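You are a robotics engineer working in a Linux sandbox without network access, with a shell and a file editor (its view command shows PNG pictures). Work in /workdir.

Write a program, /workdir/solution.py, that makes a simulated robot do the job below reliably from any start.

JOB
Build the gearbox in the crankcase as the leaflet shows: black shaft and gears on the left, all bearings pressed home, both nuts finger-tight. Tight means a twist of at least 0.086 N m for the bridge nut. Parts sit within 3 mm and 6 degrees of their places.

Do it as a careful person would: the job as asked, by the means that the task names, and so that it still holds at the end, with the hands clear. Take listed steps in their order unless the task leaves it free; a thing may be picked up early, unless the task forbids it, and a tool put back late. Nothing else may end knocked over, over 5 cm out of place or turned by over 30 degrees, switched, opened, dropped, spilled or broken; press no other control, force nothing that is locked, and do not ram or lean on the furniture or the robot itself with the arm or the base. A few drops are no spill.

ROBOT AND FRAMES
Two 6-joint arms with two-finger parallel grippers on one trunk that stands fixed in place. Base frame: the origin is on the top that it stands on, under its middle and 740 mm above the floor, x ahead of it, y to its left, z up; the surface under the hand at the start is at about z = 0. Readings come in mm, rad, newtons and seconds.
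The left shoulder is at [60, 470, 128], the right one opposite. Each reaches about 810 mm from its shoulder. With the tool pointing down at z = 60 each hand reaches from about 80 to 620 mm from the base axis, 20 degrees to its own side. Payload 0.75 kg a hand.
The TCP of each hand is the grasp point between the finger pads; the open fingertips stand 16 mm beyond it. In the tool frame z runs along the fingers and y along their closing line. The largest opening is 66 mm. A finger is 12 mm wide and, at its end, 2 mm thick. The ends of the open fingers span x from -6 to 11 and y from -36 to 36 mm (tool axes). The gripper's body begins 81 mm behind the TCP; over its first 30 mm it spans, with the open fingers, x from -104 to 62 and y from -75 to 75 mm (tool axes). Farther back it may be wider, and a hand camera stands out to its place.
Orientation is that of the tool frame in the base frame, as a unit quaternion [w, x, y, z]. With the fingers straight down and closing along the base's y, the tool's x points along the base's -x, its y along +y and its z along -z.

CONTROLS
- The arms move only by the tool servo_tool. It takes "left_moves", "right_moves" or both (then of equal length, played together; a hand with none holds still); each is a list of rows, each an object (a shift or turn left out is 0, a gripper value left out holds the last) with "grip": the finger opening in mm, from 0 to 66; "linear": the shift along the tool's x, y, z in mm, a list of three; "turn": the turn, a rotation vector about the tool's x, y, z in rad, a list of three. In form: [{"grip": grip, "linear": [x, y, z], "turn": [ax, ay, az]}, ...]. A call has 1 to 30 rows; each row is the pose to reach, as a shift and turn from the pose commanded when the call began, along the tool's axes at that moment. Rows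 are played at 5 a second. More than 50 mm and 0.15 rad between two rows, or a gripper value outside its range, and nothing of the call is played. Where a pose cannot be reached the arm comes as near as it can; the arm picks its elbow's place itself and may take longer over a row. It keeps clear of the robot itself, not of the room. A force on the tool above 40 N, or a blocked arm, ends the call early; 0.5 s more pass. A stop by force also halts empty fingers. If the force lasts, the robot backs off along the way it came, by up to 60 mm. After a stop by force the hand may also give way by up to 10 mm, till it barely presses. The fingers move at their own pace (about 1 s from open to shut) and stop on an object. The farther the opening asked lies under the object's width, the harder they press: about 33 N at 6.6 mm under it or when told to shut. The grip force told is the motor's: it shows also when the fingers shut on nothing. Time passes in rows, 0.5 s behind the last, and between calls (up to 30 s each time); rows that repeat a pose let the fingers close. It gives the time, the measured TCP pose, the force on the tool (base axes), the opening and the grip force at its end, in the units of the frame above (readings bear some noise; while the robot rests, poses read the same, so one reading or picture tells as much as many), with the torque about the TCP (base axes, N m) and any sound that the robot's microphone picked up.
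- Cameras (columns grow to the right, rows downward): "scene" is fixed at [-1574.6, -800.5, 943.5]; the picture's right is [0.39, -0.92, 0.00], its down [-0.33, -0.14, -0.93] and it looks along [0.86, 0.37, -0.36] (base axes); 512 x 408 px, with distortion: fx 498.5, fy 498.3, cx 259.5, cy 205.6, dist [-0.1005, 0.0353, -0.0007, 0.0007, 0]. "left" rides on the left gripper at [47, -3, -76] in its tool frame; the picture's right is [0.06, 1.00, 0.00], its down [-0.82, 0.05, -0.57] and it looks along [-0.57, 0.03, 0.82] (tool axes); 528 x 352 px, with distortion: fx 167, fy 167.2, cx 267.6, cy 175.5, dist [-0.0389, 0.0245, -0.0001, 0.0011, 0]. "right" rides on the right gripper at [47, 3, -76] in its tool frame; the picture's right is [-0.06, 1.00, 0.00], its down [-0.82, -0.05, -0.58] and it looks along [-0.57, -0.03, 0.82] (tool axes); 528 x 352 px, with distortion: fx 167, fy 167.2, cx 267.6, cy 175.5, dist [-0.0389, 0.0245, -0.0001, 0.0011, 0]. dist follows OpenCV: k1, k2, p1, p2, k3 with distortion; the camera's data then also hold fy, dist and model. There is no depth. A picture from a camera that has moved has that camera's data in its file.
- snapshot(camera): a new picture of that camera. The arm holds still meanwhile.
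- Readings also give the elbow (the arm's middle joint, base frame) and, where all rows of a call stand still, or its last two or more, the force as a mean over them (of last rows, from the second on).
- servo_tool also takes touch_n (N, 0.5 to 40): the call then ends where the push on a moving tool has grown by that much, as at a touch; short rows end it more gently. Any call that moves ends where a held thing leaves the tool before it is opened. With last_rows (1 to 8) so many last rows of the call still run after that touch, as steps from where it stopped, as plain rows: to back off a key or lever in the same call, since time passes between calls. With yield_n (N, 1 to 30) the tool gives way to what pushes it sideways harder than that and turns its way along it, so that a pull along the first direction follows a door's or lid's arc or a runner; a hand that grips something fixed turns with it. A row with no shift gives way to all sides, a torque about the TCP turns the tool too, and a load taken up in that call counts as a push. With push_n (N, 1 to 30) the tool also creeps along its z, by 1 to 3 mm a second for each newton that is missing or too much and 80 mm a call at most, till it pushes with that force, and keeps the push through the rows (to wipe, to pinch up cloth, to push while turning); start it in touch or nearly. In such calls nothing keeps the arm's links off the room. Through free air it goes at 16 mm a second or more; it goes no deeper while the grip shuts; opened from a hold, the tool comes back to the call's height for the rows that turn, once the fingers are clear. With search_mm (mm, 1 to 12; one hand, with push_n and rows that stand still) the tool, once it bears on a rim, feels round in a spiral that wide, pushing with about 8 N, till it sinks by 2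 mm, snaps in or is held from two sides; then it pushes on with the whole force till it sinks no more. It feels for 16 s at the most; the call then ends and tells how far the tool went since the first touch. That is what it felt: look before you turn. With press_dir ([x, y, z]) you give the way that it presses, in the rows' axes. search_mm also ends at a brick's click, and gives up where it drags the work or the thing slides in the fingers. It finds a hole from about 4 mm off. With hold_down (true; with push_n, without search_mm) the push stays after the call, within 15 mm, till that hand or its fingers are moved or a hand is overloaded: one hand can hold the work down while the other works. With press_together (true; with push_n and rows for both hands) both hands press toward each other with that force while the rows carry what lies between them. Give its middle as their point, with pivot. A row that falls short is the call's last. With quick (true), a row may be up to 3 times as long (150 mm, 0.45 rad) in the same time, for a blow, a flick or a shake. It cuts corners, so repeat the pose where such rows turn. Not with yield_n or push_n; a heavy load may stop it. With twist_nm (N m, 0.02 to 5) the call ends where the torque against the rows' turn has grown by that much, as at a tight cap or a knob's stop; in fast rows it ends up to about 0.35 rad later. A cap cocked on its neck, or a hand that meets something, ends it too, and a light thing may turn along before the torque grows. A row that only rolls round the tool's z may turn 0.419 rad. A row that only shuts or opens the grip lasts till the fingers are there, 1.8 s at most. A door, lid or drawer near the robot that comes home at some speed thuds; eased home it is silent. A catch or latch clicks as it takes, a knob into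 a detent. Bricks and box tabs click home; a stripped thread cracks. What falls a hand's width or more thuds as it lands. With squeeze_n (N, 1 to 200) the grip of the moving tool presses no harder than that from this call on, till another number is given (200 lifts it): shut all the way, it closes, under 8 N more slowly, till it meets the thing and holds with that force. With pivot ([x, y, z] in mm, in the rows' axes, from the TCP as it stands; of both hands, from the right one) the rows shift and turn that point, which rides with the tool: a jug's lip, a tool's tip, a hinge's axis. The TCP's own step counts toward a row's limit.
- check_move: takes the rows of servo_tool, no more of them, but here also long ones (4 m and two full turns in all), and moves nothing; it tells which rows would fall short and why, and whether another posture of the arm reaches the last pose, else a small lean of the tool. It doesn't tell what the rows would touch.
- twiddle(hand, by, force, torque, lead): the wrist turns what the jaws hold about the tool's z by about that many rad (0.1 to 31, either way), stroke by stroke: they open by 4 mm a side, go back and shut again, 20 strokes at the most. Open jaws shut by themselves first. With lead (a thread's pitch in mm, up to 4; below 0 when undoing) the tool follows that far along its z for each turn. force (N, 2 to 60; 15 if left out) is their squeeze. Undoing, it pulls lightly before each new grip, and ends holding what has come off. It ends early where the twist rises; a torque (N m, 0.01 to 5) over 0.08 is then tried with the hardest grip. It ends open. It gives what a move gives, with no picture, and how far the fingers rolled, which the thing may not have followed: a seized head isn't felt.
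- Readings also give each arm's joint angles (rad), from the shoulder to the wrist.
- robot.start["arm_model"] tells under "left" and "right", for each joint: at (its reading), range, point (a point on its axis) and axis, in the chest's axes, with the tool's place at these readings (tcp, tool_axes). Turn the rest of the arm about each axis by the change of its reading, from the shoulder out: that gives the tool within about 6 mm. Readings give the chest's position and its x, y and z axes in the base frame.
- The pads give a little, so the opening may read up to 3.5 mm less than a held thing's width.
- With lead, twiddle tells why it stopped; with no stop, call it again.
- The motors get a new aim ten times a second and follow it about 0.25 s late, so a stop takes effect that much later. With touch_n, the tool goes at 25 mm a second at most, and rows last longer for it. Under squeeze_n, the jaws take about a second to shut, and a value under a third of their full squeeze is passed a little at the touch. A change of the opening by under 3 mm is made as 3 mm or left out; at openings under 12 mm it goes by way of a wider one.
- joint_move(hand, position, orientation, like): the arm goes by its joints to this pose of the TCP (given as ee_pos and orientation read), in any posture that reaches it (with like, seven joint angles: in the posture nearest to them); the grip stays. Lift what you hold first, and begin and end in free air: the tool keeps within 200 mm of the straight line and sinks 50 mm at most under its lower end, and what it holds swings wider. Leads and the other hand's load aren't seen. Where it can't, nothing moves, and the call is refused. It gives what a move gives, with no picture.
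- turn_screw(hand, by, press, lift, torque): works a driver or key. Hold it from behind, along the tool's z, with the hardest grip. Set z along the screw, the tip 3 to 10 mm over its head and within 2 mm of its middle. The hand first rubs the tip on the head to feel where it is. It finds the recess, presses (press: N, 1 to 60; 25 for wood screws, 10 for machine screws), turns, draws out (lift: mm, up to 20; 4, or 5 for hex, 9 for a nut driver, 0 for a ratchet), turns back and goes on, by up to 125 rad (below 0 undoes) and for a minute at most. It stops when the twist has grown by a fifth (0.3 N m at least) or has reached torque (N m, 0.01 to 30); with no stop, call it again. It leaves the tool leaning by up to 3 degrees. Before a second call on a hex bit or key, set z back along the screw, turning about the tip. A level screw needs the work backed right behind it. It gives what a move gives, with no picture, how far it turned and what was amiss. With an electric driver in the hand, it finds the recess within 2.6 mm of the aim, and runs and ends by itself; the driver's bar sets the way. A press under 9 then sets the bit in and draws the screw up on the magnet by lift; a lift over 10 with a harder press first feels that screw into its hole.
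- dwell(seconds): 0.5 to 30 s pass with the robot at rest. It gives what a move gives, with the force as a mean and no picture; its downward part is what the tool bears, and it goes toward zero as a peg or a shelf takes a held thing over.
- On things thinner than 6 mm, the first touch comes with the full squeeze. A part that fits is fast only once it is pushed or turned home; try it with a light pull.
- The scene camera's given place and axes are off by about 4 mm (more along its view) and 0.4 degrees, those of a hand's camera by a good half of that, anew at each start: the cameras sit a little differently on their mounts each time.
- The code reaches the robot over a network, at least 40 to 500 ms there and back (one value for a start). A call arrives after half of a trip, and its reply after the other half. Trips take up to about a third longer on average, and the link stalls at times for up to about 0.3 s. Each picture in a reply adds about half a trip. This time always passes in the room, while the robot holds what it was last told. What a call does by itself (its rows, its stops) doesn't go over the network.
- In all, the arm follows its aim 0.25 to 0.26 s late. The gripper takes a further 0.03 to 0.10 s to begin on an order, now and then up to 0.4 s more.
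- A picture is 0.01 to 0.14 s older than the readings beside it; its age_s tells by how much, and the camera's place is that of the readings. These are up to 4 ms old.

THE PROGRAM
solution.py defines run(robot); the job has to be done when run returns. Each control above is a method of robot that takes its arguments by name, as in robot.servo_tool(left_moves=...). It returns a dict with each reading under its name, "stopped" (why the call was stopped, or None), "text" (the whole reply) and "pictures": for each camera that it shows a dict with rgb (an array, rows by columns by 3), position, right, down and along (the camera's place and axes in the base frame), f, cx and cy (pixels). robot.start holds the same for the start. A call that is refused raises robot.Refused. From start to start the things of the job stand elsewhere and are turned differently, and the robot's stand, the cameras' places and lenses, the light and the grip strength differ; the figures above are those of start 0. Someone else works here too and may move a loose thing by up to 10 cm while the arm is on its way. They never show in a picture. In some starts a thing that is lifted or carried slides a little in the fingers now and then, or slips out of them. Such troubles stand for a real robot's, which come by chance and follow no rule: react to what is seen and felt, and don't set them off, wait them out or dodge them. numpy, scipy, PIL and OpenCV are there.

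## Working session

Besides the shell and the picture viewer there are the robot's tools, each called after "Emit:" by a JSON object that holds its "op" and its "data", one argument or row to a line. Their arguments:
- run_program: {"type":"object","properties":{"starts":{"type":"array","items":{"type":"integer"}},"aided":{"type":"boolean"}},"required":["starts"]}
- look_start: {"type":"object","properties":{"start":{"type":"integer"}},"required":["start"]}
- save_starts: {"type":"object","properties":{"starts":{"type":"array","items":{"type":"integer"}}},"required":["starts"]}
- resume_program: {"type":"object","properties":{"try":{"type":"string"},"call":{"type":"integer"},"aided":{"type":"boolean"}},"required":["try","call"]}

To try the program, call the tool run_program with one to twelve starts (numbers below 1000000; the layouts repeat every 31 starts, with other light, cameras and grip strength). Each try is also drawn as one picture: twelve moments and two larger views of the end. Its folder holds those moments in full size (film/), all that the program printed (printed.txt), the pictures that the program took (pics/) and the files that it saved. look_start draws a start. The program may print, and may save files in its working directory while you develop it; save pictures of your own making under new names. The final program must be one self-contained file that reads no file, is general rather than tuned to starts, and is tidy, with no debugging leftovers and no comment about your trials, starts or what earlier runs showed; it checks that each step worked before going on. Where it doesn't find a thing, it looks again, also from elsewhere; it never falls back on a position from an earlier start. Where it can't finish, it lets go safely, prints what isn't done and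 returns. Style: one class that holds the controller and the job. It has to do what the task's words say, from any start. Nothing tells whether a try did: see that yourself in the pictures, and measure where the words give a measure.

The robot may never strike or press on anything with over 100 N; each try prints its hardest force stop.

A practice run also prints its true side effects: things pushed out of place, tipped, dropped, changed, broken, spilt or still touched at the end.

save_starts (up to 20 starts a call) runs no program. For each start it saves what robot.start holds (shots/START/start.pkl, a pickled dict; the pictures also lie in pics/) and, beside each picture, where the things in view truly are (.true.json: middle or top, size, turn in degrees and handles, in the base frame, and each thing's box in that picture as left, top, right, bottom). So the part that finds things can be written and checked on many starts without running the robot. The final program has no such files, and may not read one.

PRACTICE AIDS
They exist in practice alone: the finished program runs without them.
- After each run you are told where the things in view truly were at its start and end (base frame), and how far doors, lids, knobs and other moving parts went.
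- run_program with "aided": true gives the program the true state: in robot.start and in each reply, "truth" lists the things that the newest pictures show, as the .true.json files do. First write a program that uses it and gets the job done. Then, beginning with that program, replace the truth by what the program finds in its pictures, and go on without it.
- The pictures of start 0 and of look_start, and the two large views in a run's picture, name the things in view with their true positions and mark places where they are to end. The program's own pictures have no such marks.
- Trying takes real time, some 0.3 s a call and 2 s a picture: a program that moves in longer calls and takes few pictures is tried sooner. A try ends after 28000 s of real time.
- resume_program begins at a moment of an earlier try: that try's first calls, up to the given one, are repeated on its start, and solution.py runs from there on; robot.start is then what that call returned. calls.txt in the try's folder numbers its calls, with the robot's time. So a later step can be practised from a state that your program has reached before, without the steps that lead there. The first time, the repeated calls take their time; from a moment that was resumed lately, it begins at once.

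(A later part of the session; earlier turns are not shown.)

```bash
cd /workdir && cat src/10* src/20* src/22* src/25*
```

```text
"""Builds the gearbox of the leaflet with two soft arms and their hand cameras.

The arms first calibrate themselves on the crankcase's bolt holes and on the parts that lie on the
bench. Each part is then found, picked up, measured in the fingers, brought to its place and checked.
Lengths are in mm; a pose is a 4 x 4 matrix in the base frame.
"""
from itertools import islice, product
from types import SimpleNamespace as Record

import cv2
import numpy as np
from scipy import ndimage
from scipy.spatial import ConvexHull
from scipy.spatial.transform import Rotation

X, Y, Z = np.eye(3)
DOWN = np.diag([-1.0, 1.0, -1.0])

# The robot.
JOINTS = [0, 1, 3, 4, 5, 6]
DEAD_BAND = np.array([2.2, 11.0, 5.5, 1.0, 1.3, 1.3]) / 1000
STILL = np.array([.5, .7, .7, 1.3, 1.3, 3.0]) / 1000
REVERSAL = .003
STIFFNESS = np.array([43, 265, 227, 78, 37, 10.4]) * 1000
CALIBRATION_SPREAD = np.array([6, 6, 4, .008, .008] + [.05] * 6 + [2.5] * 3 + [.005] * 3)
CONTACT, BEARING, LAG = 8.0, 5.0, 2.0
WRIST, REACH = 200.0, 575.0
TIP, PAD_X = 16.0, 3.0
OPEN, SHUT = 66.0, 2.0
FINGER = np.array([(x, y, z) for z, xs, ys in ((16, (-3, 9), (0, 2.5)), (0, (-9, 13), (1.5, 8)),
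                                               (-47, (-27, 27), (7, 26)), (-75, (-21, 21), (7, 26)))
                   for x in xs for y in ys], float)
BODY = np.array([(x, y, -92, 19) for x in (-19, 4) for y in (-60, -40, -20, 0, 20, 40, 60)]
                + [(-60, 0, -118, 27), (-91, 0, -118, 27), (52, 0, -84, 15)]
                + [(0, 0, z, 44) for z in (-135, -168, -200)], float)
MARGIN, HOVER = 18.0, 35.0
PROBES = [(0, 0), (0, 0), (1, 0), (-1, 0), (0, 1), (0, -1), (2, 0), (-2, 0), (1.2, 1.2), (-1.2, -1.2), (1.2, -1.2), (-1.2, 1.2)]
ROUTE_HEIGHTS = (75, 150, 190)
LEANS = (.1, .3, .5, .7, .85, 1.0, 1.15, 1.3, 1.45, 1.6, 1.9, 2.5, -.15, -.35, -.8, -1.3, -1.6, -1.9)
SIDE_LEAN = .95
TWISTS = [.09 * count * way for count in range(1, 7) for way in (1, -1)]
SPLINES = np.array([12.5, 11, 9.8, 8.6])
ATTEMPTS = 12
MAP_STEP, VOXEL = 2.0, 2.5

# Stands of the left hand for the survey, at the crankcase and over the bench: x, y, yaw, lean and roll.
CASE_STANDS = [(20, 50, -.4, .1, 0), (40, 30, -1.6, 0, -.15), (-10, 20, .5, .25, .1), (10, 0, 1.6, 0, .15),
               (50, 70, -.9, .35, -.1), (0, 40, 2.4, .1, -.1)]
BENCH_STANDS = [(200, 130, -2.9, .1, 0), (190, 260, -2.6, .1, .1), (290, 280, -.9, -.1, 0), (390, 260, .5, .1, -.1),
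                (420, 330, -.4, .2, .1), (400, 420, 1.5, 0, -.1), (440, 520, .2, .15, 0), (320, 440, 2.4, .15, .1),
                (250, 590, 2.3, .1, 0), (300, 400, -1.7, .1, -.1), (220, 310, 2.8, .1, 0),
                (130, 270, 2.9, .1, 0), (120, 170, -2.3, .1, -.1)]
DEBUG = []

# How far a part may be from where it is thought to be: shifts and turns.
FLAT, ASKEW, SAME = (3, 3, .1, .002, .002, .1), (3, 3, 3, .1, .1, .1), (.2, .2, .1, .002, .002, .003)
IN_HAND, SHAFT_IN_HAND = (.5, .25, .5, .01, .05, .01), (.5, .25, .5, .01, .013, .01)
ON_AXIS, ANYHOW = (.3, .3, 2, .02, .02, .1), (5, 5, 5, .4, .4, .4)

# The crankcase in its own frame: the origin is on the bench, midway between the two seats.
BOLT_HOLES = np.array([[-57.44, 82.94], [-59.05, -10.28], [-45.32, -98.83], [45.74, -98.47], [64.94, -12.23],
                       [148.95, -2.72], [134.92, 80.09], [81.12, 96.39], [26.31, 103.8]])
CASE_WALL = np.array([(-59, 80), (-59, -75), (-48, -97), (-30, -104), (32, -104), (50, -96), (60, -75), (60, -14), (100, -23),
                      (130, -17), (150, -2), (160, 32), (150, 60), (135, 80), (135, 109), (80, 109), (81, 80), (66, 72),
                      (50, 95), (26, 104), (-30, 104), (-48, 96)])
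CASE_AHEAD = 280.0
RIM_Z, FLOOR_Z, PLATE_Z = 45.4, 30.0, 22.0
CASE_SLABS = [(0, 0, PLATE_Z, 2, 132, 224), (0, 0, FLOOR_Z, 20, 80, 168), (107, 88, FLOOR_Z, 2, 55, 42), (70, 30, FLOOR_Z, 2, 30, 80)]
SEAT_X, SEAT_Y, SEAT_Z = .25, 20.58, 38.5
CRANK, CRANK_HOLE = (107, 30, SEAT_Z), 15.0
STUD_Y, STUD_Z, PILLAR_Z = 82.3, 124.0, 100.0
BOARD_HOLE, BOARD_FOOT = 35.0, 7.5
PITCH, TORQUE, STROKE = 1.25, .13, 5.0

# The far side of the bench, where the leaflet stands and leans back.
FAR_BENCH = np.stack(np.meshgrid(np.arange(440, 720, 10), np.arange(-715, 720, 10), [0.0], indexing="ij"), -1)[:, :, 0]
LEAFLET_LEAN = .38

# Colours against the bench: log brightness, log red over green, log blue over green.
HOLE, SHADE = (-.7, .03, .03), (-.1, 0, 0)
STEEL, WHITE, BLACK = (.3, .12, .13), (.6, .12, .13), (-.7, .1, .1)
RED, YELLOW, BLUE = (-.1, .8, .1), (.25, .3, -.62), (0, -.22, .52)
STEEL_TEETH, BLACK_TEETH = (-.12, .07, .06), (-.55, .05, .05)
BENCH_TINT, DARK_TINT = [((-.6, -.06, -.06), (.4, .06, .06))], [((-9, -9, .03), (-.3, 9, 9))]
STEEL_TINT, WOOD_TINT = [((-.5, .05, -.02), (9, .4, .4))], [((-.4, .25, -9), (9, 9, -.08))]
PALE_TINT, BRASS_TINT = [((-.6, .06, -9), (9, 9, 9))], [((-.8, .05, -9), (9, 9, .03))]
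BLACK_TINT, ANY_TINT = [((-9, -9, -9), (-.45, 9, 9)), ((-9, 0, .04), (-.25, 9, 9))], [(-9, 9)]
COLOUR_WEIGHT, EDGE_AXES = np.float32([1, 2, 2]), np.float32([(.33, .33, .33), (3, -3, 0), (0, -3, 3)]).T
REDNESS, YELLOWNESS, BLUENESS = (1, -1, 0), (.5, .5, -1), (-1, 0, 1)
LIGHT, DARK = (.33, .33, .33), (-.33, -.33, -.33)


def unit(vector):
    return vector / np.linalg.norm(vector, axis=-1, keepdims=True)


def turn(vector):
    return cv2.Rodrigues(np.asarray(vector, float))[0]


def turn_vector(matrix):
    return Rotation.from_matrix(matrix).as_rotvec()


def pose(position=(0, 0, 0), axes=np.eye(3)):
    result = np.eye(4)
    result[:3, :3], result[:3, 3] = axes, position
    return result


def square(axes):
    u, _, vt = np.linalg.svd(np.array(axes, float).T)
    return u @ vt


def invert(frame):
    return pose(-frame[:3, 3] @ frame[:3, :3], frame[:3, :3].T)


def carry(frame, points):
    return np.asarray(points, float) @ frame[:3, :3].T + frame[:3, 3]


def shifted(frame, shift):
    return pose(frame[:3, 3] + shift, frame[:3, :3])


def nudged(frame, twist):
    """The frame, shifted by twist[:3] and turned about its own origin by twist[3:] (base axes)."""
    return pose(frame[:3, 3] + twist[:3], turn(twist[3:]) @ frame[:3, :3])


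def difference(goal, frame):
    return np.r_[goal[:3, 3] - frame[:3, 3], turn_vector(goal[:3, :3] @ frame[:3, :3].T)]


def tool_pose(position, yaw, lean=0.0):
    """Fingers down, the camera looking along yaw; a positive lean points the fingers that way, too."""
    return pose(position, turn(Z * yaw) @ turn(-Y * lean) @ DOWN)


def wrap(angle, period=2 * np.pi):
    return (angle + period / 2) % period - period / 2


def circle(count):
    angles = np.arange(count) * 2 * np.pi / count
    return np.c_[np.cos(angles), np.sin(angles), np.zeros(count)]


def grid(centre, half, step):
    steps = np.arange(-round(half / step), round(half / step) + 1) * step
    return np.asarray(centre, float) + np.stack(np.meshgrid(steps, steps, [0.0], indexing="ij"), -1)[:, :, 0]


def chain(arm, angles):
    """The tool's pose at these joint angles, and each joint's axis and a point on it."""
    rotation, shift, axes, points = np.eye(3), np.zeros(3), [], []
    for axis, point, angle in zip(arm.axes, arm.points, angles - arm.zero):
        axes.append(rotation @ axis)
        points.append(rotation @ point + shift)
        rotation = rotation @ turn(axis * angle)
        shift = points[-1] - rotation @ point
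    return pose(shift, rotation) @ arm.tool, np.array(axes), np.array(points)


def twists(axes, points, at):
    return np.c_[np.cross(axes, at - points), axes].T


def solve_chain(arm, goal, angles):
    """The joint angles near the given ones that reach the goal, or None."""
    angles = np.array(angles, float)
    for _ in range(25):
        tool, axes, points = chain(arm, angles)
        error = difference(goal, tool)
        if np.abs(error[:3]).max() < .005 and np.abs(error[3:]).max() < 2e-5:
            return angles
        step = np.linalg.lstsq(twists(axes, points, tool[:3, 3]), error, rcond=None)[0]
        angles += step / max(1, np.abs(step).max() / .5)
    return None


def mounting(arm):
    """Where the arm's foot truly stands, against where it is said to."""
    tilt = turn(np.r_[arm.calibration[3:5], 0])
    return pose(arm.calibration[:3] + arm.shoulder - tilt @ arm.shoulder, tilt)


def true_tool(arm, angles):
    return mounting(arm) @ chain(arm, angles + arm.calibration[5:11])[0]


def true_mount(arm):
    return arm.mount @ pose(arm.calibration[11:14], turn(arm.calibration[14:]))


def true_camera(arm, angles):
    """The hand camera's pose, and how it moves with each figure of the calibration."""
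    foot = mounting(arm)
    tool, axes, points = chain(arm, angles + arm.calibration[5:11])
    camera = foot @ tool @ true_mount(arm)
    slopes = np.zeros((6, len(arm.calibration)))
    slopes[:3, :3] = np.eye(3)
    slopes[:, 3:5] = twists(np.eye(3)[:2], carry(foot, arm.shoulder), camera[:3, 3])
    slopes[:, 5:11] = twists(axes @ foot[:3, :3].T, carry(foot, points), camera[:3, 3])
    slopes[:3, 11:14] = slopes[3:, 14:] = camera[:3, :3]
    return camera, slopes


def joint_angles(arm, goal, stretch=0.0):
    """The readings at which the tool truly has this pose, or None where it is out of the arm's easy reach."""
    goal = invert(mounting(arm)) @ goal
    wrist = carry(goal, -WRIST * Z) - arm.shoulder
    if np.linalg.norm(wrist) > REACH + stretch:
        return None
    seed = np.array([np.arctan2(wrist[1], wrist[0]) * arm.axes[0, 2], .2, 1.3, 0, 1.6, 0])
    tool, axes, _ = chain(arm, seed)
    seed[5] = np.arctan2(np.cross(tool[:3, 1], goal[:3, 1]) @ axes[5], tool[:3, 1] @ goal[:3, 1])
    angles = solve_chain(arm, goal, seed)
    if angles is None:
        return None
    angles -= arm.calibration[5:11]
    room = np.minimum(angles - arm.limits[:, 0], arm.limits[:, 1] - angles)
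    return angles if room.min() > .14 - stretch / 150 else None


def rows_between(arm, start, goal, stride):
    """How many rows a move between two sets of joint angles needs."""
    tools = [chain(arm, angles)[0] for angles in np.linspace(start, goal, 5)]
    steps = np.array([difference(after, before) for before, after in zip(tools, tools[1:])]) * 4
    return 1 + int(max(np.linalg.norm(steps[:, :3], axis=1).max() / stride,
                       np.linalg.norm(steps[:, 3:], axis=1).max() / .135))


def strain(arm, angles):
    """Grows as the arm stretches and its wrist twists, where it moves less exactly."""
    wrist = chain(arm, angles)[2][4] - arm.shoulder
    return (max(0, np.linalg.norm(wrist) - 440) / 90) ** 2 + .08 * angles[5] ** 2 + .3 * angles[3] ** 2


def heading(frame):
    return np.arctan2(frame[1, 0], frame[0, 0])


def tilt_of(frame):
    return np.arccos(np.clip(frame[2, 2], -1, 1))


def lies(frame):
    return frame[2, 2] < .7


def opening(site):
    return min(OPEN, PARTS[site.name].width + (7 if site.slant else 12))


def loop(corners, step):
    """Points at even steps round an anticlockwise polygon, and their outward normals."""
    corners = np.r_[corners, corners[:1]]
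    along = np.r_[0, np.cumsum(np.linalg.norm(np.diff(corners, axis=0), axis=1))]
    marks = np.linspace(0, along[-1], int(along[-1] / step), endpoint=False) + step / 2
    before, after = (np.array([np.interp(marks + lead, along, axis) for axis in corners.T]).T for lead in (-.2, .2))
    return np.c_[(before + after) / 2, np.cross(unit(after - before), Z)]


def bridge_face():
    rims = np.vstack([circle(48) * radius + X * side * x for x, radius in ((SEAT_Y, 20.7), (STUD_Y, 11)) for side in (1, -1)])
    holes = [circle(48) * radius + X * side * x for x, radius in ((SEAT_Y, 14), (STUD_Y, 4.1)) for side in (1, -1)]
    return np.vstack([loop(rims[ConvexHull(rims[:, :2]).vertices], 5)] + [loop(hole[::-1], 2.5) for hole in holes])


def sprocket_face():
    angles = np.arange(260) * 2 * np.pi / 260
    return loop(circle(260) * (30 - 7.3 * np.abs(np.sin(6.5 * angles)))[:, None] - 4 * Z, 2.3)


def kind_of(profile, width, depth, count=1, length=0.0, bands=None, rings=(), tint=ANY_TINT, bore=0.0, face=None, wall=0.0,
            pad=PAD_X, sure=.9, proof=.42):
    """profile: (radius, depth under the top) at the end of each section; length draws it out sideways.
    width, depth and pad: where the fingertips grip it. bands: the top face's colours out to each radius.
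    rings: the colour axis and radii of its clearest bands. tint: the ranges of its colours.
    face: a plate's outline, and wall: its thickness. sure: the score from which a silhouette is taken for it.
    proof: the share of its outline that has to show in its place."""
    return Record(profile=profile, radius=max(profile)[0], height=profile[-1][1], width=width, depth=depth, count=count,
                  length=length, bands=bands, rings=rings, tint=tint, bore=bore, face=face, wall=wall, pad=pad, sure=sure, proof=proof)


def bearing(radius, height, depth, seal, axis, inner, outer):
    return kind_of([(radius, height)], 2 * radius, depth, 2, rings=[(axis, inner, outer)],
                   bands=[(5.8, HOLE), (inner, STEEL), (outer, seal), (radius, STEEL)])


def gear(radius, body, paint, axis, inner, outer):
    bands = [(8.6, HOLE), (inner, body), (outer, paint), (radius, BLACK_TEETH if body == BLACK else STEEL_TEETH)]
    return kind_of([(radius, 12)], 2 * radius, 8, bands=bands, rings=[(axis, inner, outer)] + [(axis, 8.6, outer)] * (paint == WHITE))


PARTS = {
    "large bearing": bearing(16, 10, 5.5, BLACK, DARK, 9.6, 13.23),
    "small bearing": bearing(14, 8, 4.5, RED, REDNESS, 8.19, 12.5),
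    "white gear": gear(30.5, STEEL, WHITE, LIGHT, 21.6, 26.18),
    "red silver gear": gear(27, STEEL, RED, REDNESS, 18.11, 22.68),
    "red black gear": gear(17.3, BLACK, RED, REDNESS, 10.25, 13.43),
    "yellow silver gear": gear(24.5, STEEL, YELLOW, YELLOWNESS, 15.56, 19.78),
    "yellow black gear": gear(20, BLACK, YELLOW, YELLOWNESS, 10.89, 15.75),
    "blue silver gear": gear(21.7, STEEL, BLUE, BLUENESS, 13.08, 17.04),
    "blue black gear": gear(22.5, BLACK, BLUE, BLUENESS, 13.32, 18.45),
    "spacer": kind_of([(11.3, .6), (12, 7.4), (11.3, 8)], 24, 5, 2, bore=8.7, tint=BRASS_TINT, sure=.84),
    "sprocket": kind_of([(10, 4), (29.8, 12)], 59, 9, face=sprocket_face(), wall=6, tint=BRASS_TINT, pad=1),
    "nut": kind_of([(6.3, .7), (6.8, 8.2), (8.3, 10)], 13.5, 5, 2, bore=3.8, tint=DARK_TINT, pad=0, sure=1),
    "bridge": kind_of([(20.5, 10)], 41, 7, length=145, tint=STEEL_TINT, face=bridge_face()),
    "board": kind_of([(22, 16)], 44, 0, length=84, tint=WOOD_TINT, wall=16,
                     face=loop(np.array([(60, 22, 0), (-60, 22, 0), (-60, -22, 0), (60, -22, 0)]), 4)),
    "main shaft": kind_of([(4.7, .9), (5.9, 15), (7.4, 16), (8.3, 60), (12.7, 71.3), (10.5, 74.5), (5.8, 83)], 17, 38,
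                          tint=BLACK_TINT, sure=1, proof=.6),
    "output shaft": kind_of([(3.8, 2), (5.8, 28.7), (7.5, 29.8), (8.45, 85.5), (10.5, 88.5), (6, 97)], 17, 46,
                            tint=PALE_TINT),
}
RINGED = [name for name in PARTS if PARTS[name].rings]
SHAPED = ["board", "bridge", "sprocket", "main shaft", "output shaft", "spacer", "nut"]


def step_of(name, y, top, mouth, over=0.0, floor=None, depth=None, release=.5, slack=LAG, mesh=-9.0, stuck=5.0,
            leans=(0, .15, .3, .45), upright=4, relay=7, probe=(1.3, 1.3)):
    """y and top: the part's place in the crankcase. mouth: the height at which its foot meets what takes it.
    over: what it has to be carried over. floor: what the fingertips stay over. depth: how deep they grip it.
    release and slack: how far over its place it is let go. mesh: from this height down, teeth may stop it.
    leans: the tool's; upright and relay: the costs of leaning and of setting it down on the way.
    probe: the steps, across and along the fingers' closing line, by which its place is felt for."""
    kind = PARTS[name]
    return Record(name=name, place=pose((SEAT_X, y, top), turn(Z * np.pi / 2)), entry=mouth + kind.height - top,
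                  rise=max(mouth + 6, over) + kind.height + 12 - top, floor=floor, depth=depth or kind.depth,
                  slant=False, release=release, slack=slack, stuck=stuck, begun=False, probe=probe, mesh=mesh,
                  leans=leans, upright=upright, relay=relay)


def leaflet_steps():
    """The steps of the leaflet, in its order."""
    ends = {-SEAT_Y: 128.5, SEAT_Y: 114.5}
    gears = [("white gear", -SEAT_Y, 55)] + [(f"{colour} {body} gear", y, top)
                                             for colour, top in (("red", 67), ("yellow", 79), ("blue", 91))
                                             for body, y in (("silver", -SEAT_Y), ("black", SEAT_Y))]
    pressed = {"depth": 3.7, "leans": (0, .1, .2, .3), "upright": 30, "probe": (.65, .65)}
    return ([step_of("large bearing", y, 40, SEAT_Z, floor=SEAT_Z, slack=1.3, stuck=3.8, **pressed) for y in ends]
            + [step_of(name, y, ends[y], 40, 50, leans=(0, .15, .3, .45, .6, .75, .9, 1.0), upright=1, relay=20, slack=3.5,
                       probe=(2.6, 1.6))
               for name, y in zip(("output shaft", "main shaft"), ends)]
            + [step_of(name, y, top, 99.5, ends[y], mesh=14) for name, y, top in gears]
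            + [step_of("spacer", y, 99, 99.5, ends[y]) for y in ends]
            + [step_of("bridge", 0, 110, STUD_Z, max(ends.values()))]
            + [step_of("small bearing", y, 112, ends[y], floor=110, slack=4, stuck=7.5, **pressed) for y in ends]
            + [step_of("nut", y, 120, STUD_Z, release=8.5, slack=2.5, stuck=11, leans=(0,)) for y in (-STUD_Y, STUD_Y)]
            + [step_of("sprocket", -SEAT_Y, 124, ends[-SEAT_Y], leans=(0,), probe=(.8, .8))])


def thing_of(name, frame, floor=None, rise=HOVER, slant=False):
    """A part where it lies. floor: what the fingertips stay over. rise: how far it has to be lifted.
    slant: whether the hand comes and goes along its own axis, to get under what overhangs."""
    return Record(name=name, frame=frame, floor=floor, rise=rise, slant=slant)


def solid(frame, radius, height, length=0.0, width=0.0):
    """A body under the frame's origin: an upright cylinder, drawn out along x by length and along y by width."""
    return np.r_[invert(frame @ pose(-Z * height / 2))[:3].ravel(), length / 2, width / 2, height / 2, radius]


def sections(kind):
    """(radius, top, bottom) of each section of a part, as depths under its top."""
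    return [(radius, top, bottom) for (_, top), (radius, bottom) in zip([(0, 0)] + kind.profile, kind.profile)]


def solids_of(kind, frame):
    return [solid(frame @ pose(-Z * top), radius, bottom - top, kind.length) for radius, top, bottom in sections(kind)]


def case_solids(case):
    """The crankcase's wall, its floor, and what stands on them."""
    posts = [(x, y, RIM_Z, 7) for x, y in BOLT_HOLES] + [(*CRANK[:2], FLOOR_Z, 50), (*CRANK, 29)]
    for side in (1, -1):
        posts += [(0, side * SEAT_Y, SEAT_Z - 3, 20), (0, side * STUD_Y, PILLAR_Z, 10), (0, side * STUD_Y, STUD_Z, 4)]
    found = [solid(case @ pose((x, y, top)), radius, top) for x, y, top, radius in posts]
    found += [solid(case @ pose((x, y, top)), radius, top, *size) for x, y, top, radius, *size in CASE_SLABS]
    for start, end in zip(CASE_WALL, np.roll(CASE_WALL, 1, 0)):
        frame = pose((*(start + end) / 2, RIM_Z), turn(Z * np.arctan2(*(end - start)[::-1])))
        found.append(solid(case @ frame, 3.5, RIM_Z, np.linalg.norm(end - start)))
    return found


def posts_of(case):
    """The tops of the two shafts and the two studs."""
    return carry(case, [(0, y, STUD_Z) for y in (-STUD_Y, -SEAT_Y, SEAT_Y, STUD_Y)])


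def gaps_from(points, solids):
    """For each solid, the points' distances from it."""
    frames = solids[:, :12].reshape(-1, 3, 4)
    over = np.abs(frames[..., :3] @ points.reshape(-1, 3).T + frames[..., 3:]) - solids[:, 12:15, None]
    aside, above = np.hypot(*np.maximum(over[:, :2], 0).transpose(1, 0, 2)) - solids[:, 15:], over[:, 2]
    gaps = np.hypot(np.maximum(aside, 0), np.maximum(above, 0)) + np.minimum(np.maximum(aside, above), 0)
    return gaps.reshape(len(solids), *points.shape[:-1])


def gaps_to(points, solids):
    """Each point's distance from the nearest solid."""
    return gaps_from(points, np.asarray(solids)).min(0)


def clearance(balls, solids):
    """The least gap between balls (x, y, z, radius) and solids."""
    return (gaps_to(balls[:, :3], solids) - balls[:, 3]).min()


def middle(kind, frame):
    return carry(frame, -Z * kind.height / 2)


def lowest(kind, frame):
    """The height of a part's lowest point."""
    drop = max(depth * frame[2, 2] + radius * np.hypot(*frame[2, :2]) for radius, *ends in sections(kind) for depth in ends)
    return frame[2, 3] - drop - abs(frame[2, 0]) * kind.length / 2


def resting(kind, point, yaw=0.0, tilt=0.0):
    """The pose of a part whose middle is over the point and whose lowest point is level with it."""
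    frame = pose(point, turn(Z * yaw) @ turn(Y * tilt)) @ pose(Z * kind.height / 2)
    return shifted(frame, Z * (point[2] - lowest(kind, frame)))


def side_tilt(kind):
    """The tilt at which a part lies on its side."""
    return min(np.radians(range(75, 106)), key=lambda tilt: middle(kind, resting(kind, 0 * Z, 0, tilt))[2])


def reversible(kind):
    return kind.profile[0][0] == kind.profile[-1][0]


def righted(kind, frame):
    """The same pose of a part, given with the upper face as its top if both are alike, and with a level y axis."""
    centre = pose(middle(kind, frame), frame[:3, :3])
    if reversible(kind) and frame[2, 2] < 0:
        centre = centre @ pose(axes=turn(X * np.pi))
    if not kind.length:
        centre[:3, :3] = turn(Z * np.arctan2(centre[1, 2], centre[0, 2])) @ turn(Y * tilt_of(centre))
    return centre @ pose(Z * kind.height / 2)


def stances(kind):
    """All the ways in which a part may be turned, as poses with its middle at the origin."""
    step = min(.4, 9 / np.hypot(kind.radius + kind.length / 2, kind.height / 2))
    if kind.length:
        angles = product(np.arange(0, 3.1, step), (0, .2, -.2), (0, .4, -.4))
    else:
        most = np.pi / 2 if reversible(kind) else np.pi
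        angles = [(yaw, tilt, 0) for tilt in np.linspace(0, most, 1 + round(most / step))
                  for yaw in np.linspace(0, 2 * np.pi, max(1, round(2 * np.pi * np.sin(tilt) / step)), endpoint=False)]
    return [pose(axes=Rotation.from_euler("ZYX", turns).as_matrix()) @ pose(Z * kind.height / 2) for turns in angles]


def fingers(width):
    """The corners of the two fingers in the tool's frame."""
    one = FINGER + Y * width / 2
    return np.array([one, one * (1, -1, 1)])


def tip_height(tool, width):
    return carry(tool, fingers(width))[..., 2].min()


def grip_pose(kind, frame, yaw, way, floor=None):
    """The tool's pose with the pads on a part's axis, and how far it had to be raised to keep them off the floor."""
    tool = frame @ tool_pose(-Z * way.depth, yaw, way.lean) @ pose((-kind.pad, 0, -TIP))
    lift = (floor or lowest(kind, frame)) + 1.5 - tip_height(tool, kind.width)
    return shifted(tool, Z * max(lift, -3 if lies(frame) else 0)), max(lift, 0)


def offset_of(step, frame):
    """A part's pose against the step's place, or None where it is not on the way into it."""
    offset = invert(step.frame) @ frame
    return offset if np.hypot(*middle(PARTS[step.name], offset)[:2]) < 3 and -3 < offset[2, 3] < step.entry + 4 else None


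def toppled(thing):
    """Whether a part that is to lie flat is on its side or its head."""
    return lies(thing.frame) and "shaft" not in thing.name


def way_out(site, tool):
    """The direction in which a part is lifted from its site."""
    return -tool[:3, 2] / max(.6, -tool[2, 2]) if site.slant else Z


def carry_balls(frame, balls):
    return np.c_[carry(frame, balls[:, :3]), balls[:, 3]]


def hand_balls(width):
    """Balls that fill the gripper, in the tool's frame."""
    cuts, balls = FINGER.reshape(-1, 4, 3)[::-1], []
    for z in (15, 10, 4, -4, -14, -28, -44, -62):
        x0, y0, x1, y1 = (np.interp(z, cuts[:, 0, 2], cuts[:, corner, axis]) for corner in (0, 3) for axis in (0, 1))
        radius = (y1 - y0) / 2
        balls += [(x, side * (width + y0 + y1) / 2, z, radius)
                  for x in np.linspace(x0 + radius, x1 - radius, 4) for side in (1, -1)]
    return np.r_[balls, BODY]


def balls_of(kind):
    """Balls that fill a part, in its own frame."""
    balls = []
    for radius, top, bottom in sections(kind):
        size = min(radius, (bottom - top) / 2)
        balls += [(*(point + (x, 0, -depth)), size) for point in circle(12 if size < radius else 1) * (radius - size)
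                  for x in np.linspace(-kind.length / 2, kind.length / 2, 1 + int(kind.length / 20))
                  for depth in np.linspace(top + size, bottom - size, 1 + int((bottom - top) / 13))]
    return np.array(balls)


def arm_balls(arm, angles, hand):
    """The hand's balls and those of the forearm, in the base frame."""
    tool, _, points = chain(arm, angles + arm.calibration[5:11])
    forearm = np.c_[np.linspace(points[2], points[4], 6)[1:-1], np.full(4, 40.0)]
    return carry_balls(mounting(arm), np.r_[carry_balls(tool, hand), forearm])
```

```bash
cd /workdir && cat src/30*
```

```text
def camera_of(picture):
    return pose(picture["position"], square([picture["right"], picture["down"], picture["along"]]))


def distort(lens, points):
    k1, k2, p1, p2, k3 = lens.distortion
    x, y = points[..., 0], points[..., 1]
    r = x * x + y * y
    gain = 1 + r * (k1 + r * (k2 + r * k3))
    return np.stack([x * gain + 2 * p1 * x * y + p2 * (r + 2 * x * x),
                     y * gain + p1 * (r + 2 * y * y) + 2 * p2 * x * y], -1)


def project(view, points):
    local = carry(invert(view.camera), points)
    flat = np.clip(local[..., :2] / np.maximum(local[..., 2:], 1e-3), -2.5, 2.5)
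    return distort(view.lens, flat) * view.lens.focal + view.lens.centre


def sample(view, image, points, outside=0.0):
    pixels = project(view, points).astype(np.float32)
    return cv2.remap(image, pixels[..., 0], pixels[..., 1], cv2.INTER_CUBIC, borderValue=(outside,) * 3)


def in_sight(view, points):
    """Whether these points fall in the picture and clear of the fingers."""
    pixels = np.rint(project(view, points)).astype(int)
    rows, columns = view.clear.shape
    return view.clear[pixels[..., 1].clip(0, rows - 1), pixels[..., 0].clip(0, columns - 1)]


def unscreened(view, points):
    """Whether none of the gearbox's parts stands between these points and the camera."""
    sights = points[:, None] + unit(view.camera[:3, 3] - points)[:, None] * np.arange(4, 110, 5)[:, None]
    centres = sights.mean(0)
    near = gaps_from(centres, view.screens).min(1) < np.linalg.norm(sights - centres, axis=2).max()
    return (gaps_from(sights, view.screens[near]) > 0).all((0, 2))


def rays_to(view, points):
    return unit(carry(invert(view.camera), points))


def on_plane(camera, rays, frame):
    """Where the camera's rays meet the frame's xy plane, in that frame."""
    local = invert(frame) @ camera
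    rays = rays @ local[:3, :3].T
    return local[:3, 3] - rays * (local[2, 3] / rays[..., 2:])


def radii(half, step):
    return np.linalg.norm(grid((0, 0, 0), half, step), axis=2)


def correlate(image, kernel):
    return cv2.filter2D(image, -1, kernel.astype(np.float32), borderType=cv2.BORDER_CONSTANT)


def peaks(score, points, floor, apart):
    """The score's local maxima over the floor, best first, as (score, point) to a fraction of a cell."""
    found = []
    is_peak = (score == ndimage.maximum_filter(score, apart)) & (score > floor)
    for i, j in np.argwhere(is_peak[1:-1, 1:-1]) + 1:
        point = points[i, j].copy()
        for di, dj in ((1, 0), (0, 1)):
            before, here, after = score[i - di, j - dj], score[i, j], score[i + di, j + dj]
            point += (points[i + di, j + dj] - points[i, j]) * (after - before) / (4 * here - 2 * before - 2 * after + 1e-6)
        found.append((float(score[i, j]), point))
    return sorted(found, key=lambda entry: -entry[0])


def channel(view, axis):
    return view.rgb @ np.float32(axis)


def log_colours(rgb):
    logs = np.log(rgb + 20)
    return np.dstack([logs.mean(2), logs[..., 0] - logs[..., 1], logs[..., 2] - logs[..., 1]])


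def against_bench(rgb):
    """The picture's colours less those of the green bench around each pixel."""
    colours = log_colours(rgb)
    smooth = cv2.GaussianBlur(colours, (0, 0), 1.5)
    green = (smooth[..., 1] < -.08) & (smooth[..., 2] < -.04) & (smooth[..., 2] > -.45) & (smooth[..., 0] > 4.1)
    typical = np.median(colours[green], 0) if green.sum() > 300 else np.float32([4.9, -.14, -.15])
    bench = (np.abs(smooth - typical) < (.5, .06, .06)).all(2).astype(np.float32)[..., None]
    weight = cv2.GaussianBlur(bench, (0, 0), 20)[..., None]
    return colours - (cv2.GaussianBlur(colours * bench, (0, 0), 20) + .02 * typical) / (weight + .02)


def likeness(colours, pattern, window):
    """At each cell: the cosine between the colours under the window and the pattern, and their ratio."""
    colours, pattern = colours * COLOUR_WEIGHT, pattern * COLOUR_WEIGHT * window[..., None]
    common = sum(correlate(np.ascontiguousarray(colours[..., k]), pattern[..., k]) for k in range(3))
    power = np.maximum(correlate((colours ** 2).sum(2), window), 1e-3)
    own = (pattern ** 2).sum()
    return common / np.sqrt(power * own), common / own


def tinted(colours, tint):
    return np.float32(np.any([((colours > low) & (colours < high)).all(2) for low, high in tint], 0))


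def seen_from_above(view, points):
    return in_sight(view, points) & (unit(points - view.camera[:3, 3])[..., 2] < -.6)


def rings_in(view, names, centre, half, step=1.4):
    """The ringed parts that lie flat within a square, as (name, score, frame)."""
    points = grid(np.add(centre, 9 * Z), half + 36, step)
    colours, usable = sample(view, view.colours, points), seen_from_above(view, points)
    found = []
    for name in names:
        kind = PARTS[name]
        distance = radii(kind.radius + 2, step)
        pattern = np.full(distance.shape + (3,), SHADE, np.float32)
        for radius, colour in kind.bands[::-1]:
            pattern[distance < radius] = colour
        window = distance < kind.radius + 2
        score, strength = likeness(colours, cv2.GaussianBlur(pattern, (0, 0), 1.1 / step), window)
        whole = correlate(usable.astype(np.float32), window / window.sum()) > .9
        for value, point in peaks(score * whole * (strength > .5), points, .76, 9):
            top = pose(np.add(centre, Z * kind.height))
            point = carry(top, on_plane(view.camera, rays_to(view, point), top))
            found.append((name, value, resting(kind, np.r_[point[:2], centre[2]])))
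    kept = []
    for name, value, frame in sorted(found, key=lambda entry: -entry[1] - .002 * PARTS[entry[0]].radius):
        if all(np.linalg.norm(frame[:2, 3] - other[:2, 3]) > .8 * (PARTS[name].radius + PARTS[rival].radius)
               for rival, _, other in kept):
            kept.append((name, value, frame))
    return kept


def merit(view, points):
    """How well a view shows these points."""
    sight = points - view.camera[:3, 3]
    distance = np.linalg.norm(sight, axis=-1)
    return in_sight(view, points) * np.maximum(-sight[..., 2] / distance - .5, 0) * (250 / distance) ** 2


def fuse(views, tint, points):
    """The share of the views in which these points have that tint; NaN where fewer than two show them."""
    total, weight, count = np.zeros((3,) + points.shape[:-1], np.float32)
    for view in views:
        near = np.ix_(*map(np.unique, np.nonzero(np.abs(points - view.camera[:3, 3]).max(2) < 380)))
        if points[near].size:
            worth = merit(view, points[near])
            total[near] += worth * sample(view, tinted(view.colours, tint), points[near])
            weight[near] += worth
            count[near] += worth > 0
    return np.where(count > 1, total / (weight + 1e-9), np.nan)


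def cross_section(kind, frame, points):
    """The points' distances from a part; under zero within it."""
    if not kind.length:
        return gaps_to(points, solids_of(kind, frame))
    sides = ConvexHull(carry(frame, kind.face[:, :3])[:, :2]).equations
    return (points[..., :2] @ sides[:, :2].T + sides[:, 2]).max(-1)


def shapes_in(views, kind, tilt, points):
    """Where on a grid a part that rests at that tilt fills a patch of its tint, as (score, frame)."""
    yaws = np.arange(0, 3.1 if kind.length else 6.2 if tilt else .1, np.pi / 24)
    stances = [resting(kind, 0 * Z, yaw, tilt) for yaw in yaws]
    rise, size = 2 * middle(kind, stances[0])[2], np.hypot(kind.length / 2 + kind.radius, kind.height / 2) + 8
    levels = np.linspace(0, rise, 1 + 2 * max(1, int(rise / 14)))[1::2]
    slices, found = np.array([fuse(views, kind.tint, points + Z * level) for level in levels]), []
    surely, maybe = np.nan_to_num(slices), np.nan_to_num(slices, nan=1)
    for stance in stances:
        cuts = cross_section(kind, stance, np.array([grid(Z * level, size, MAP_STEP) for level in levels]))
        inside, around = (cuts < 0) & (radii(size, MAP_STEP) >= (0 if tilt else kind.bore)), (cuts > 2.5) & (cuts < 7)
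        score = sum(map(correlate, surely, inside / inside.sum())) - sum(map(correlate, maybe, around / around.sum()))
        if score.max() > .4:
            found += [(value, shifted(stance, point)) for value, point in peaks(score, points, .4, 13)]
    return found


def distinct(kind, shapes):
    """The shapes, best first, without those that are much like a better one."""
    kept = []
    for score, frame in sorted(shapes, key=lambda shape: -shape[0]):
        if all(np.linalg.norm(middle(kind, frame) - middle(kind, other)) > 10 + kind.height / 4 or frame[:3, 2] @ other[:3, 2] < .5
               for other in kept):
            kept.append(frame)
            yield score, frame


def edges(view, image, points, normals, span):
    """For each point: how far along its normal the image rises most steeply, and how steeply."""
    steps = np.arange(-span, span + .1, .25)
    values = sample(view, image, points[:, None] + normals[:, None] * steps[:, None])
    slopes = ndimage.gaussian_filter1d(values, 1.3, axis=1, order=1, mode="nearest") * 4
    rows, best = np.arange(len(points)), slopes[:, 1:-1].argmax(1) + 1
    before, here, after = slopes[rows, best - 1], slopes[rows, best], slopes[rows, best + 1]
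    offsets = steps[best] + .25 * (after - before) / np.maximum(4 * here - 2 * before - 2 * after, 1e-6)
    sound = (here >= before) & (here >= after) & in_sight(view, points)
    return np.where(sound, offsets, 0), np.where(sound, here, 0)


def ring_rays(view, ring, frame, span=1.75, count=32):
    """Rays to the middle line of a coloured ring that lies about in the frame's xy plane."""
    axis, inner, outer = ring
    image, spokes = channel(view, axis), circle(count) @ frame[:3, :3].T
    inside, rise = edges(view, image, frame[:3, 3] + spokes * inner, spokes, span)
    outside, fall = edges(view, image, frame[:3, 3] + spokes * outer, -spokes, span)
    contrast = np.minimum(rise, fall)
    good = (contrast > max(3, .35 * np.percentile(contrast, 80))) & (np.abs(inside + outside) < 1.5)
    middle = (inner + inside + outer - outside) / 2
    return rays_to(view, frame[:3, 3] + spokes * middle[:, None])[good]


def robust(errors, scale):
    return 1 / np.sqrt(1 + (errors / scale) ** 2)


def plane_slopes(camera, points, normals, up=Z):
    """How points seen on a plane move along their normals when the camera shifts and turns."""
    sight = points - camera[:3, 3]
    along = normals - up * ((normals * sight).sum(1) / (sight @ up))[:, None]
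    return np.c_[along, np.cross(sight, along)]


def fit_ring(view, ring, frame, restraint, spans=(2.5, 1.5, 1.5)):
    """The pose of a ring near the frame, and the share of it that shows there."""
    radius, start, change = (ring[1] + ring[2]) / 2, frame, np.zeros(6)
    for span in spans:
        rays = ring_rays(view, ring, frame, span)
        if len(rays) < 12:
            return frame, 0.0
        for _ in range(4):
            seen = on_plane(view.camera, rays, frame)
            errors = np.linalg.norm(seen, axis=1) - radius
            along = plane_slopes(invert(frame) @ view.camera, seen, unit(seen))[:, :3]
            weights = robust(errors, .4) / .2
            slopes = np.r_[np.c_[along, np.cross(seen, along)] * weights[:, None], restraint]
            change += np.linalg.lstsq(slopes, np.r_[errors * weights, -restraint @ change], rcond=None)[0]
            frame = start @ pose(change[:3], turn(change[3:]))
    return frame, (np.abs(errors) < .45).sum() / 26


def meets(kind, eye, points):
    """Whether the lines of sight from the eye through these points meet a turned part (all in its frame)."""
    rays, hit = points - eye, np.zeros(points.shape[:-1], bool)
    nearest = -(rays[..., :2] @ eye[:2]) / (rays[..., :2] ** 2).sum(-1)
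    for radius, top, bottom in sections(kind):
        ends = np.sort([(-depth - eye[2]) / (rays[..., 2] + 1e-9) for depth in (top, bottom)], 0)
        hit |= np.linalg.norm(eye[:2] + rays[..., :2] * np.clip(nearest, *ends)[..., None], axis=-1) < radius
    return hit


def turned_outline(kind, eye):
    """Points on a turned part's outline as the eye sees it, and their outward normals (all in its frame)."""
    marks, bearing = [], np.arctan2(eye[1], eye[0])
    for radius, top, bottom in sections(kind):
        opened = np.arccos(min(1, radius / np.hypot(*eye[:2])))
        for side in (turn(Z * (bearing + opened))[:, 0], turn(Z * (bearing - opened))[:, 0]):
            marks += [np.r_[side * radius - Z * depth, side] for depth in np.arange(top + 1.5, bottom - 1, 2.5)]
        spokes = circle(int(3 * radius))
        for depth, way in ((top, Z), (bottom, -Z)):
            rim = spokes * radius - Z * depth
            across = unit(np.cross(np.cross(Z, spokes), rim - eye))
            marks += list(np.c_[rim, across * np.sign((across * (spokes + way)).sum(1))[:, None]])
    marks = np.array(marks)
    return marks[~meets(kind, eye, marks[:, :3] + .3 * marks[:, 3:]) & ~meets(kind, eye, marks[:, :3] + 2 * marks[:, 3:])]


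def bore_outline(kind, eye):
    """The same for what shows through its bore."""
    spokes, depths = np.tile(circle(24), (2, 1)), np.repeat([.4, kind.height - .4], 24)
    rim = spokes * kind.bore - Z * depths[:, None]
    rays = rim - .3 * spokes - eye
    other_end = eye + rays * ((depths - kind.height - eye[2]) / rays[:, 2])[:, None]
    return np.c_[rim, unit(np.cross(np.cross(Z, spokes), rays))][np.linalg.norm(other_end[:, :2], axis=1) < kind.bore]


def plate_outline(kind, eye):
    """The same for a plate: the foot of the walls that face the eye, and the top of the others."""
    normals = kind.face[:, 3:]
    points = kind.face[:, :3] - Z * kind.wall * (((eye - kind.face[:, :3]) * normals).sum(1) > 0)[:, None]
    return np.c_[points, unit(np.cross(np.cross(normals, Z), points - eye))]


def outline(view, kind, frame):
    eye = carry(invert(frame), view.camera[:3, 3])
    marks = turned_outline(kind, eye) if kind.face is None else plate_outline(kind, eye)
    if kind.bore:
        marks = np.r_[marks, bore_outline(kind, eye)]
    return carry(frame, marks[:, :3]), marks[:, 3:] @ frame[:3, :3].T


def shown_face(view, kind, frame):
    """The pose of that face of a ringed part which the view shows, if it shows one well."""
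    facing = unit(view.camera[:3, 3] - middle(kind, frame)) @ frame[:3, 2]
    return frame @ pose(-Z * kind.height * (facing < 0)) if kind.rings and abs(facing) > .3 else None


def colour_edges(view, points, normals, span):
    """For each point: how far along its normal the colour changes most, and how much."""
    steps = np.arange(-span - .5, span + .6, .25)
    line = points[:, None] + normals[:, None] * steps[:, None]
    rgb = sample(view, view.rgb, line).clip(0) + 20
    colours = rgb @ EDGE_AXES / rgb.mean((1, 2), keepdims=True)
    slopes = np.linalg.norm(ndimage.gaussian_filter1d(colours, 2, axis=1, order=1, mode="nearest"), axis=2) * 4
    best = (slopes * (1 - .3 * (steps / span) ** 2)).argmax(1).clip(1, len(steps) - 2)
    before, here, after = (slopes[np.arange(len(points)), best + k] for k in (-1, 0, 1))
    offsets = steps[best] + np.clip(.25 * (after - before) / np.maximum(4 * here - 2 * before - 2 * after, 1e-6), -.3, .3)
    return offsets, here * (np.abs(offsets) < span)


def outline_edges(view, kind, frame, span):
    """A row for each point of a part's outline that shows: how it moves with the part, the offset and the strength
    of the picture's edge there, and whether the part's tint lies within."""
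    grain = max(1, np.linalg.norm(middle(kind, frame) - view.camera[:3, 3]) / 130)
    face = shown_face(view, kind, frame)
    if face is None:
        points, normals = outline(view, kind, frame)
        offsets, strength = colour_edges(view, points, normals * grain, span)
    else:
        (axis, inner, outer), spokes = kind.rings[0], circle(32) @ face[:3, :3].T
        points, spokes = face[:3, 3] + np.r_[spokes * inner, spokes * outer], np.r_[spokes, -spokes]
        normals = unit(np.cross(np.cross(face[:3, 2], spokes), points - view.camera[:3, 3]))
        normals *= np.sign((normals * spokes).sum(1))[:, None]
        offsets, strength = edges(view, channel(view, axis) / view.rgb.mean(), points, normals * grain, span)
    filled = tinted(sample(view, view.colours, (points - 2 * normals)[None]), kind.tint)[0]
    shown = in_sight(view, points) & unscreened(view, points)
    points, normals = carry(invert(frame), points), normals @ frame[:3, :3] / grain
    return np.c_[normals, np.cross(points, normals), offsets, strength, filled][shown]


def fit_outline(views, kind, frame, restraint):
    """The pose near the frame at which a part's outline lies on the pictures' edges, and the share that does."""
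    start, change = frame, np.zeros(6)
    for span in (4, 2.5, 1.5, 1.5) if len(views) == 1 else (6, 4, 2.5, 1.5, 1.5):
        rows = np.vstack([outline_edges(view, kind, frame, span) for view in views])
        if len(rows) < 12:
            return frame, 0.0
        slopes, (offsets, strength, filled), step = rows[:, :6], rows[:, 6:].T, np.zeros(6)
        for _ in range(5):
            misses = offsets - slopes @ step
            weights = np.clip(strength / .08 - .2, 0, 1) * robust(misses, span / 4) ** 2
            step += np.linalg.lstsq(np.r_[slopes * weights[:, None], restraint],
                                    np.r_[misses * weights, -restraint @ (change + step)], rcond=None)[0]
        change += step
        frame = start @ pose(change[:3], turn(change[3:]))
    good, normals = (np.abs(misses) < .6) & (strength > .06), slopes[:, :3]
    some, whole = (part.T @ part + .2 * np.eye(3) for part in (normals[good], normals))
    weakest_way = np.linalg.eigvals(np.linalg.solve(whole, some)).real.min()
    return frame, (good.mean() + weakest_way) / 2 * min(1, .3 + filled.mean())


def restraint_of(frame, spread, pivot):
    """What a shift and turn in the frame cost, the spread being along and about the pivot's axes."""
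    local = invert(pivot) @ frame
    rows = np.kron(np.eye(2), local[:3, :3])
    rows[:3, 3:] = np.cross(local[:3, 3], local[:3, :3].T).T
    return rows / np.array(spread)[:, None]


def best_fit(views, kind, frames, spread, pivot=None):
    """The pose of a part that is about in one of these frames, and how well it fits.

    Poses far beyond the spread, or from frames after the first, have to fit clearly better."""
    if kind is PARTS["sprocket"]:
        frames = [frame @ pose(axes=turn(Z * quarter * np.pi / 26)) for frame in frames for quarter in (0, 1, -1, 2)]
    fits = []
    for index, (frame, slack) in enumerate([(frames[0], 1)] + [(frame, 5) for frame in frames]):
        restraint = restraint_of(frame, spread, pose(frame[:3, 3]) if pivot is None else pivot) / slack
        if kind.rings and len(views) == 1 and unit(carry(invert(frame), views[0].camera[:3, 3]))[2] > .45:
            fitted, share = max((fit_ring(views[0], ring, frame, restraint) for ring in kind.rings), key=lambda fit: fit[1])
        else:
            fitted, share = fit_outline(views, kind, frame, restraint)
        fits.append((share - .1 * min(index, 2), fitted, share))
    return max(fits, key=lambda fit: fit[0])[1:]


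def measure(view, kind, frames, spread, pivot=None):
    """That pose, if it fits well enough, else None."""
    fitted, share = best_fit([view], kind, frames, spread, pivot)
    return fitted if share > .42 else None


def agreement(views, kind, frame, spread):
    """A part's pose, put right in the clearest of the views, and how well two of them bear it out."""
    clearest = sorted(views, key=lambda view: -merit(view, middle(kind, frame)))[:4]
    fitted, _ = best_fit(clearest, kind, [frame], spread)
    return fitted, sum(sorted(best_fit([view], kind, [fitted], SAME)[1] for view in clearest)[-2:]) / 2


def telling_image(view, kind):
    """The picture in the colour of a part's ring, or its colours and where they are the part's; NaN on the fingers."""
    if kind.rings:
        image = channel(view, kind.rings[0][0]) / view.rgb.mean()
    else:
        image = np.dstack([view.colours * COLOUR_WEIGHT, tinted(view.colours, kind.tint)])
    image = cv2.GaussianBlur(image, (0, 0), .8)
    image[~view.clear] = np.nan
    return image


def prominence(view, image, kind, frame, shifts):
    """How clearly a part's ring or outline stands out in that image, for each shift of its frame."""
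    if kind.rings:
        face, (_, inner, outer) = shown_face(view, kind, frame), kind.rings[0]
        if face is None:
            return np.zeros(len(shifts))
        ring, *beside = (sample(view, image, shifts[:, None] + carry(face, circle(16) * radius))
                         for radius in ((inner + outer) / 2, inner - 2, outer + 2))
        return np.nan_to_num(np.clip((ring - np.maximum(*beside)) / .2, -.3, 1)).mean(1)
    points, normals = (marks[np.linspace(0, len(marks) - 1, 24, dtype=int)] for marks in outline(view, kind, frame))
    inside, outside = (sample(view, image, shifts[:, None] + points + normals * step) for step in (-1.8, 2.5))
    contrast = np.minimum(np.linalg.norm((inside - outside)[..., :3], axis=2) / .3, 1)
    return np.nan_to_num(contrast * inside[..., 3] * (1 - outside[..., 3] / 2)).mean(1)


def strays_in(views, kind, point, half, solids, posts):
    """Where within half of a point a part shows that has come to rest on the solids or on a post, as (score, frame)."""
    size = half + np.hypot(kind.radius + kind.length / 2, kind.height / 2)
    cells = grid(point * (1, 1, 0), size, VOXEL)[:, :, None] + Z * np.arange(-10, 165, VOXEL)[:, None]
    within = (np.abs(cells - point)[..., :2].max(-1) < half) & (cells[..., 2] > 0) & (cells[..., 2] < 140)
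    bulky = solids[(solids[:, 15] > 9) | (solids[:, 14] < 6) | (solids[:, 12] > 0)]
    gaps = np.array([gaps_to(layer, np.r_[bulky, [solid(pose(), 3000, 100)]]) for layer in cells])
    on_post = np.linalg.norm(cells[..., None, :2] - posts[:, :2], axis=-1).min(-1) < VOXEL
    images, found = [telling_image(view, kind) for view in views], []
    for stance in stances(kind):
        free = within.copy()
        for *offset, size in np.unique(np.rint(carry_balls(stance, balls_of(kind)) / (VOXEL, VOXEL, VOXEL, 1)), axis=0):
            free &= np.roll(gaps > size - 1.3, -np.array(offset, int), (0, 1, 2))
        places = cells[free & (on_post | ~np.roll(free, 1, 2))]
        tiles = (places[:, :2] - cells[0, 0, 0, :2]) // 90 @ (1, 100)
        for tile in (places[tiles == number] for number in np.unique(tiles)):
            centre = tile.mean(0)
            scores = [prominence(view, image, kind, shifted(stance, centre), tile - centre) for view, image in zip(views, images)]
            score = np.sort(scores, 0)[-3:].mean(0)
            found.append((score.max(), shifted(stance, tile[score.argmax()])))
    return found


def dark_dots(view, centre, half, floor=.78):
    """Bolt holes: dark dots on a light ground, on the level of the centre."""
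    points, distance = grid(centre, half + 7, .6), radii(6, .6)
    grey = sample(view, channel(view, LIGHT), points)
    window = distance < 6
    dot = cv2.GaussianBlur((distance > 2.6).astype(np.float32), (0, 0), 1.2)
    dot = (dot - dot[window].mean()) * window
    mean = correlate(grey, window / window.sum())
    spread = np.sqrt(np.maximum(correlate(grey * grey, window) - mean ** 2 * window.sum(), 1))
    common = correlate(grey, dot)
    score = common / spread / np.linalg.norm(dot) * (common / (dot ** 2).sum() > .3 * mean + 10)
    inside = (np.abs(points - centre).max(2) < half + .7) & in_sight(view, points)
    return [point for _, point in peaks(score * inside, points, floor, 13)]


def refine_camera(view, rays, points, spread):
    """The camera's pose that puts the rays on the points, within spread of its present one; the misses."""
    change, level = np.zeros(6), pose(Z * points[0, 2])
    for _ in range(8):
        camera = nudged(view.camera, change)
        seen = carry(level, on_plane(camera, rays, level))
        misses = np.linalg.norm(seen - points, axis=1)
        weights = np.tile(robust(misses, max(.4, 2 * np.median(misses))) / .2, 2)
        slopes = np.vstack([plane_slopes(camera, seen, np.tile(axis, (len(seen), 1))) for axis in (X, Y)])
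        errors = (points - seen)[:, :2].T.ravel()
        change += np.linalg.lstsq(np.r_[slopes * weights[:, None], np.diag(1 / np.array(spread))],
                                  np.r_[errors * weights, -change / spread], rcond=None)[0]
    return nudged(view.camera, change), misses


def match_bolt_holes(view, centre, half):
    """Finds the crankcase's pattern of holes unaided: its rough frame and {hole number: ray}, or None."""
    dots = np.array(dark_dots(view, np.r_[centre[:2], RIM_Z], half)[:40]).reshape(-1, 3)
    seen, model = dots[:, :2] @ (1, 1j), BOLT_HOLES @ (1, 1j)
    guesses = []
    for a, b in zip(*np.triu_indices(len(model), 1)):
        scales = (seen[None] - seen[:, None]) / (model[b] - model[a])
        for i, j in np.argwhere((np.abs(np.log(np.abs(scales) + 1e-9)) < .25) & (np.abs(np.angle(scales)) < .8)):
            gaps = np.abs((model - model[a])[:, None] * scales[i, j] + seen[i] - seen)
            guesses.append((np.exp(-(gaps.min(1) / 9) ** 2).sum(), gaps))
    for _, gaps in sorted(guesses, key=lambda guess: -guess[0])[:8]:
        holes = np.flatnonzero(gaps.min(1) < 14)
        if len(holes) < 5:
            continue
        matches = gaps.argmin(1)[holes]
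        scale, origin = np.polyfit(model[holes], seen[matches], 1)
        case = pose((origin.real, origin.imag, 0), turn(Z * np.angle(scale)))
        rays = rays_to(view, dots[matches])
        _, misses = refine_camera(view, rays, bolt_holes(case)[holes], [40] * 3 + [.15] * 3)
        if (misses < .8).sum() >= 5:
            return case, {hole: ray for hole, ray, miss in zip(holes, rays, misses) if miss < .8}
    return None


def bolt_holes(case):
    return carry(case, np.c_[BOLT_HOLES, np.full(len(BOLT_HOLES), RIM_Z)])


def track_bolt_holes(view, case, reach):
    """{hole number: ray} for the holes that show within reach of where they should."""
    rays = {}
    for number, hole in enumerate(bolt_holes(case)):
        sight = hole - view.camera[:3, 3]
        if unit(sight)[2] < -.5 and np.linalg.norm(sight) < 380 and in_sight(view, hole):
            dots = dark_dots(view, hole, reach)
            if dots:
                rays[number] = rays_to(view, dots[0])
    return rays


def clear_of(view, bodies):
    """Which pixels are well clear of the picture's border and of these convex bodies, given by their corners."""
    mask = np.ones(view.rgb.shape[:2], np.uint8)
    for corners in bodies:
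        cv2.fillConvexPoly(mask, np.rint(cv2.convexHull(project(view, corners).astype(np.float32))).astype(np.int32), 0)
    mask[[0, -1]] = mask[:, [0, -1]] = 0
    return cv2.erode(mask, np.ones((5, 5), np.uint8)) > 0


def clear_of_fingers(view):
    both = carry(view.camera @ invert(true_mount(view.arm)), fingers(view.width))
    return clear_of(view, [finger[first:first + 8] for finger in both for first in (0, 4, 8)])


class Failure(Exception):
    """A step that did not work, and how many of its attempts that uses up."""

    def __init__(self, text, weight=1):
        super().__init__(text)
        self.weight = weight
```

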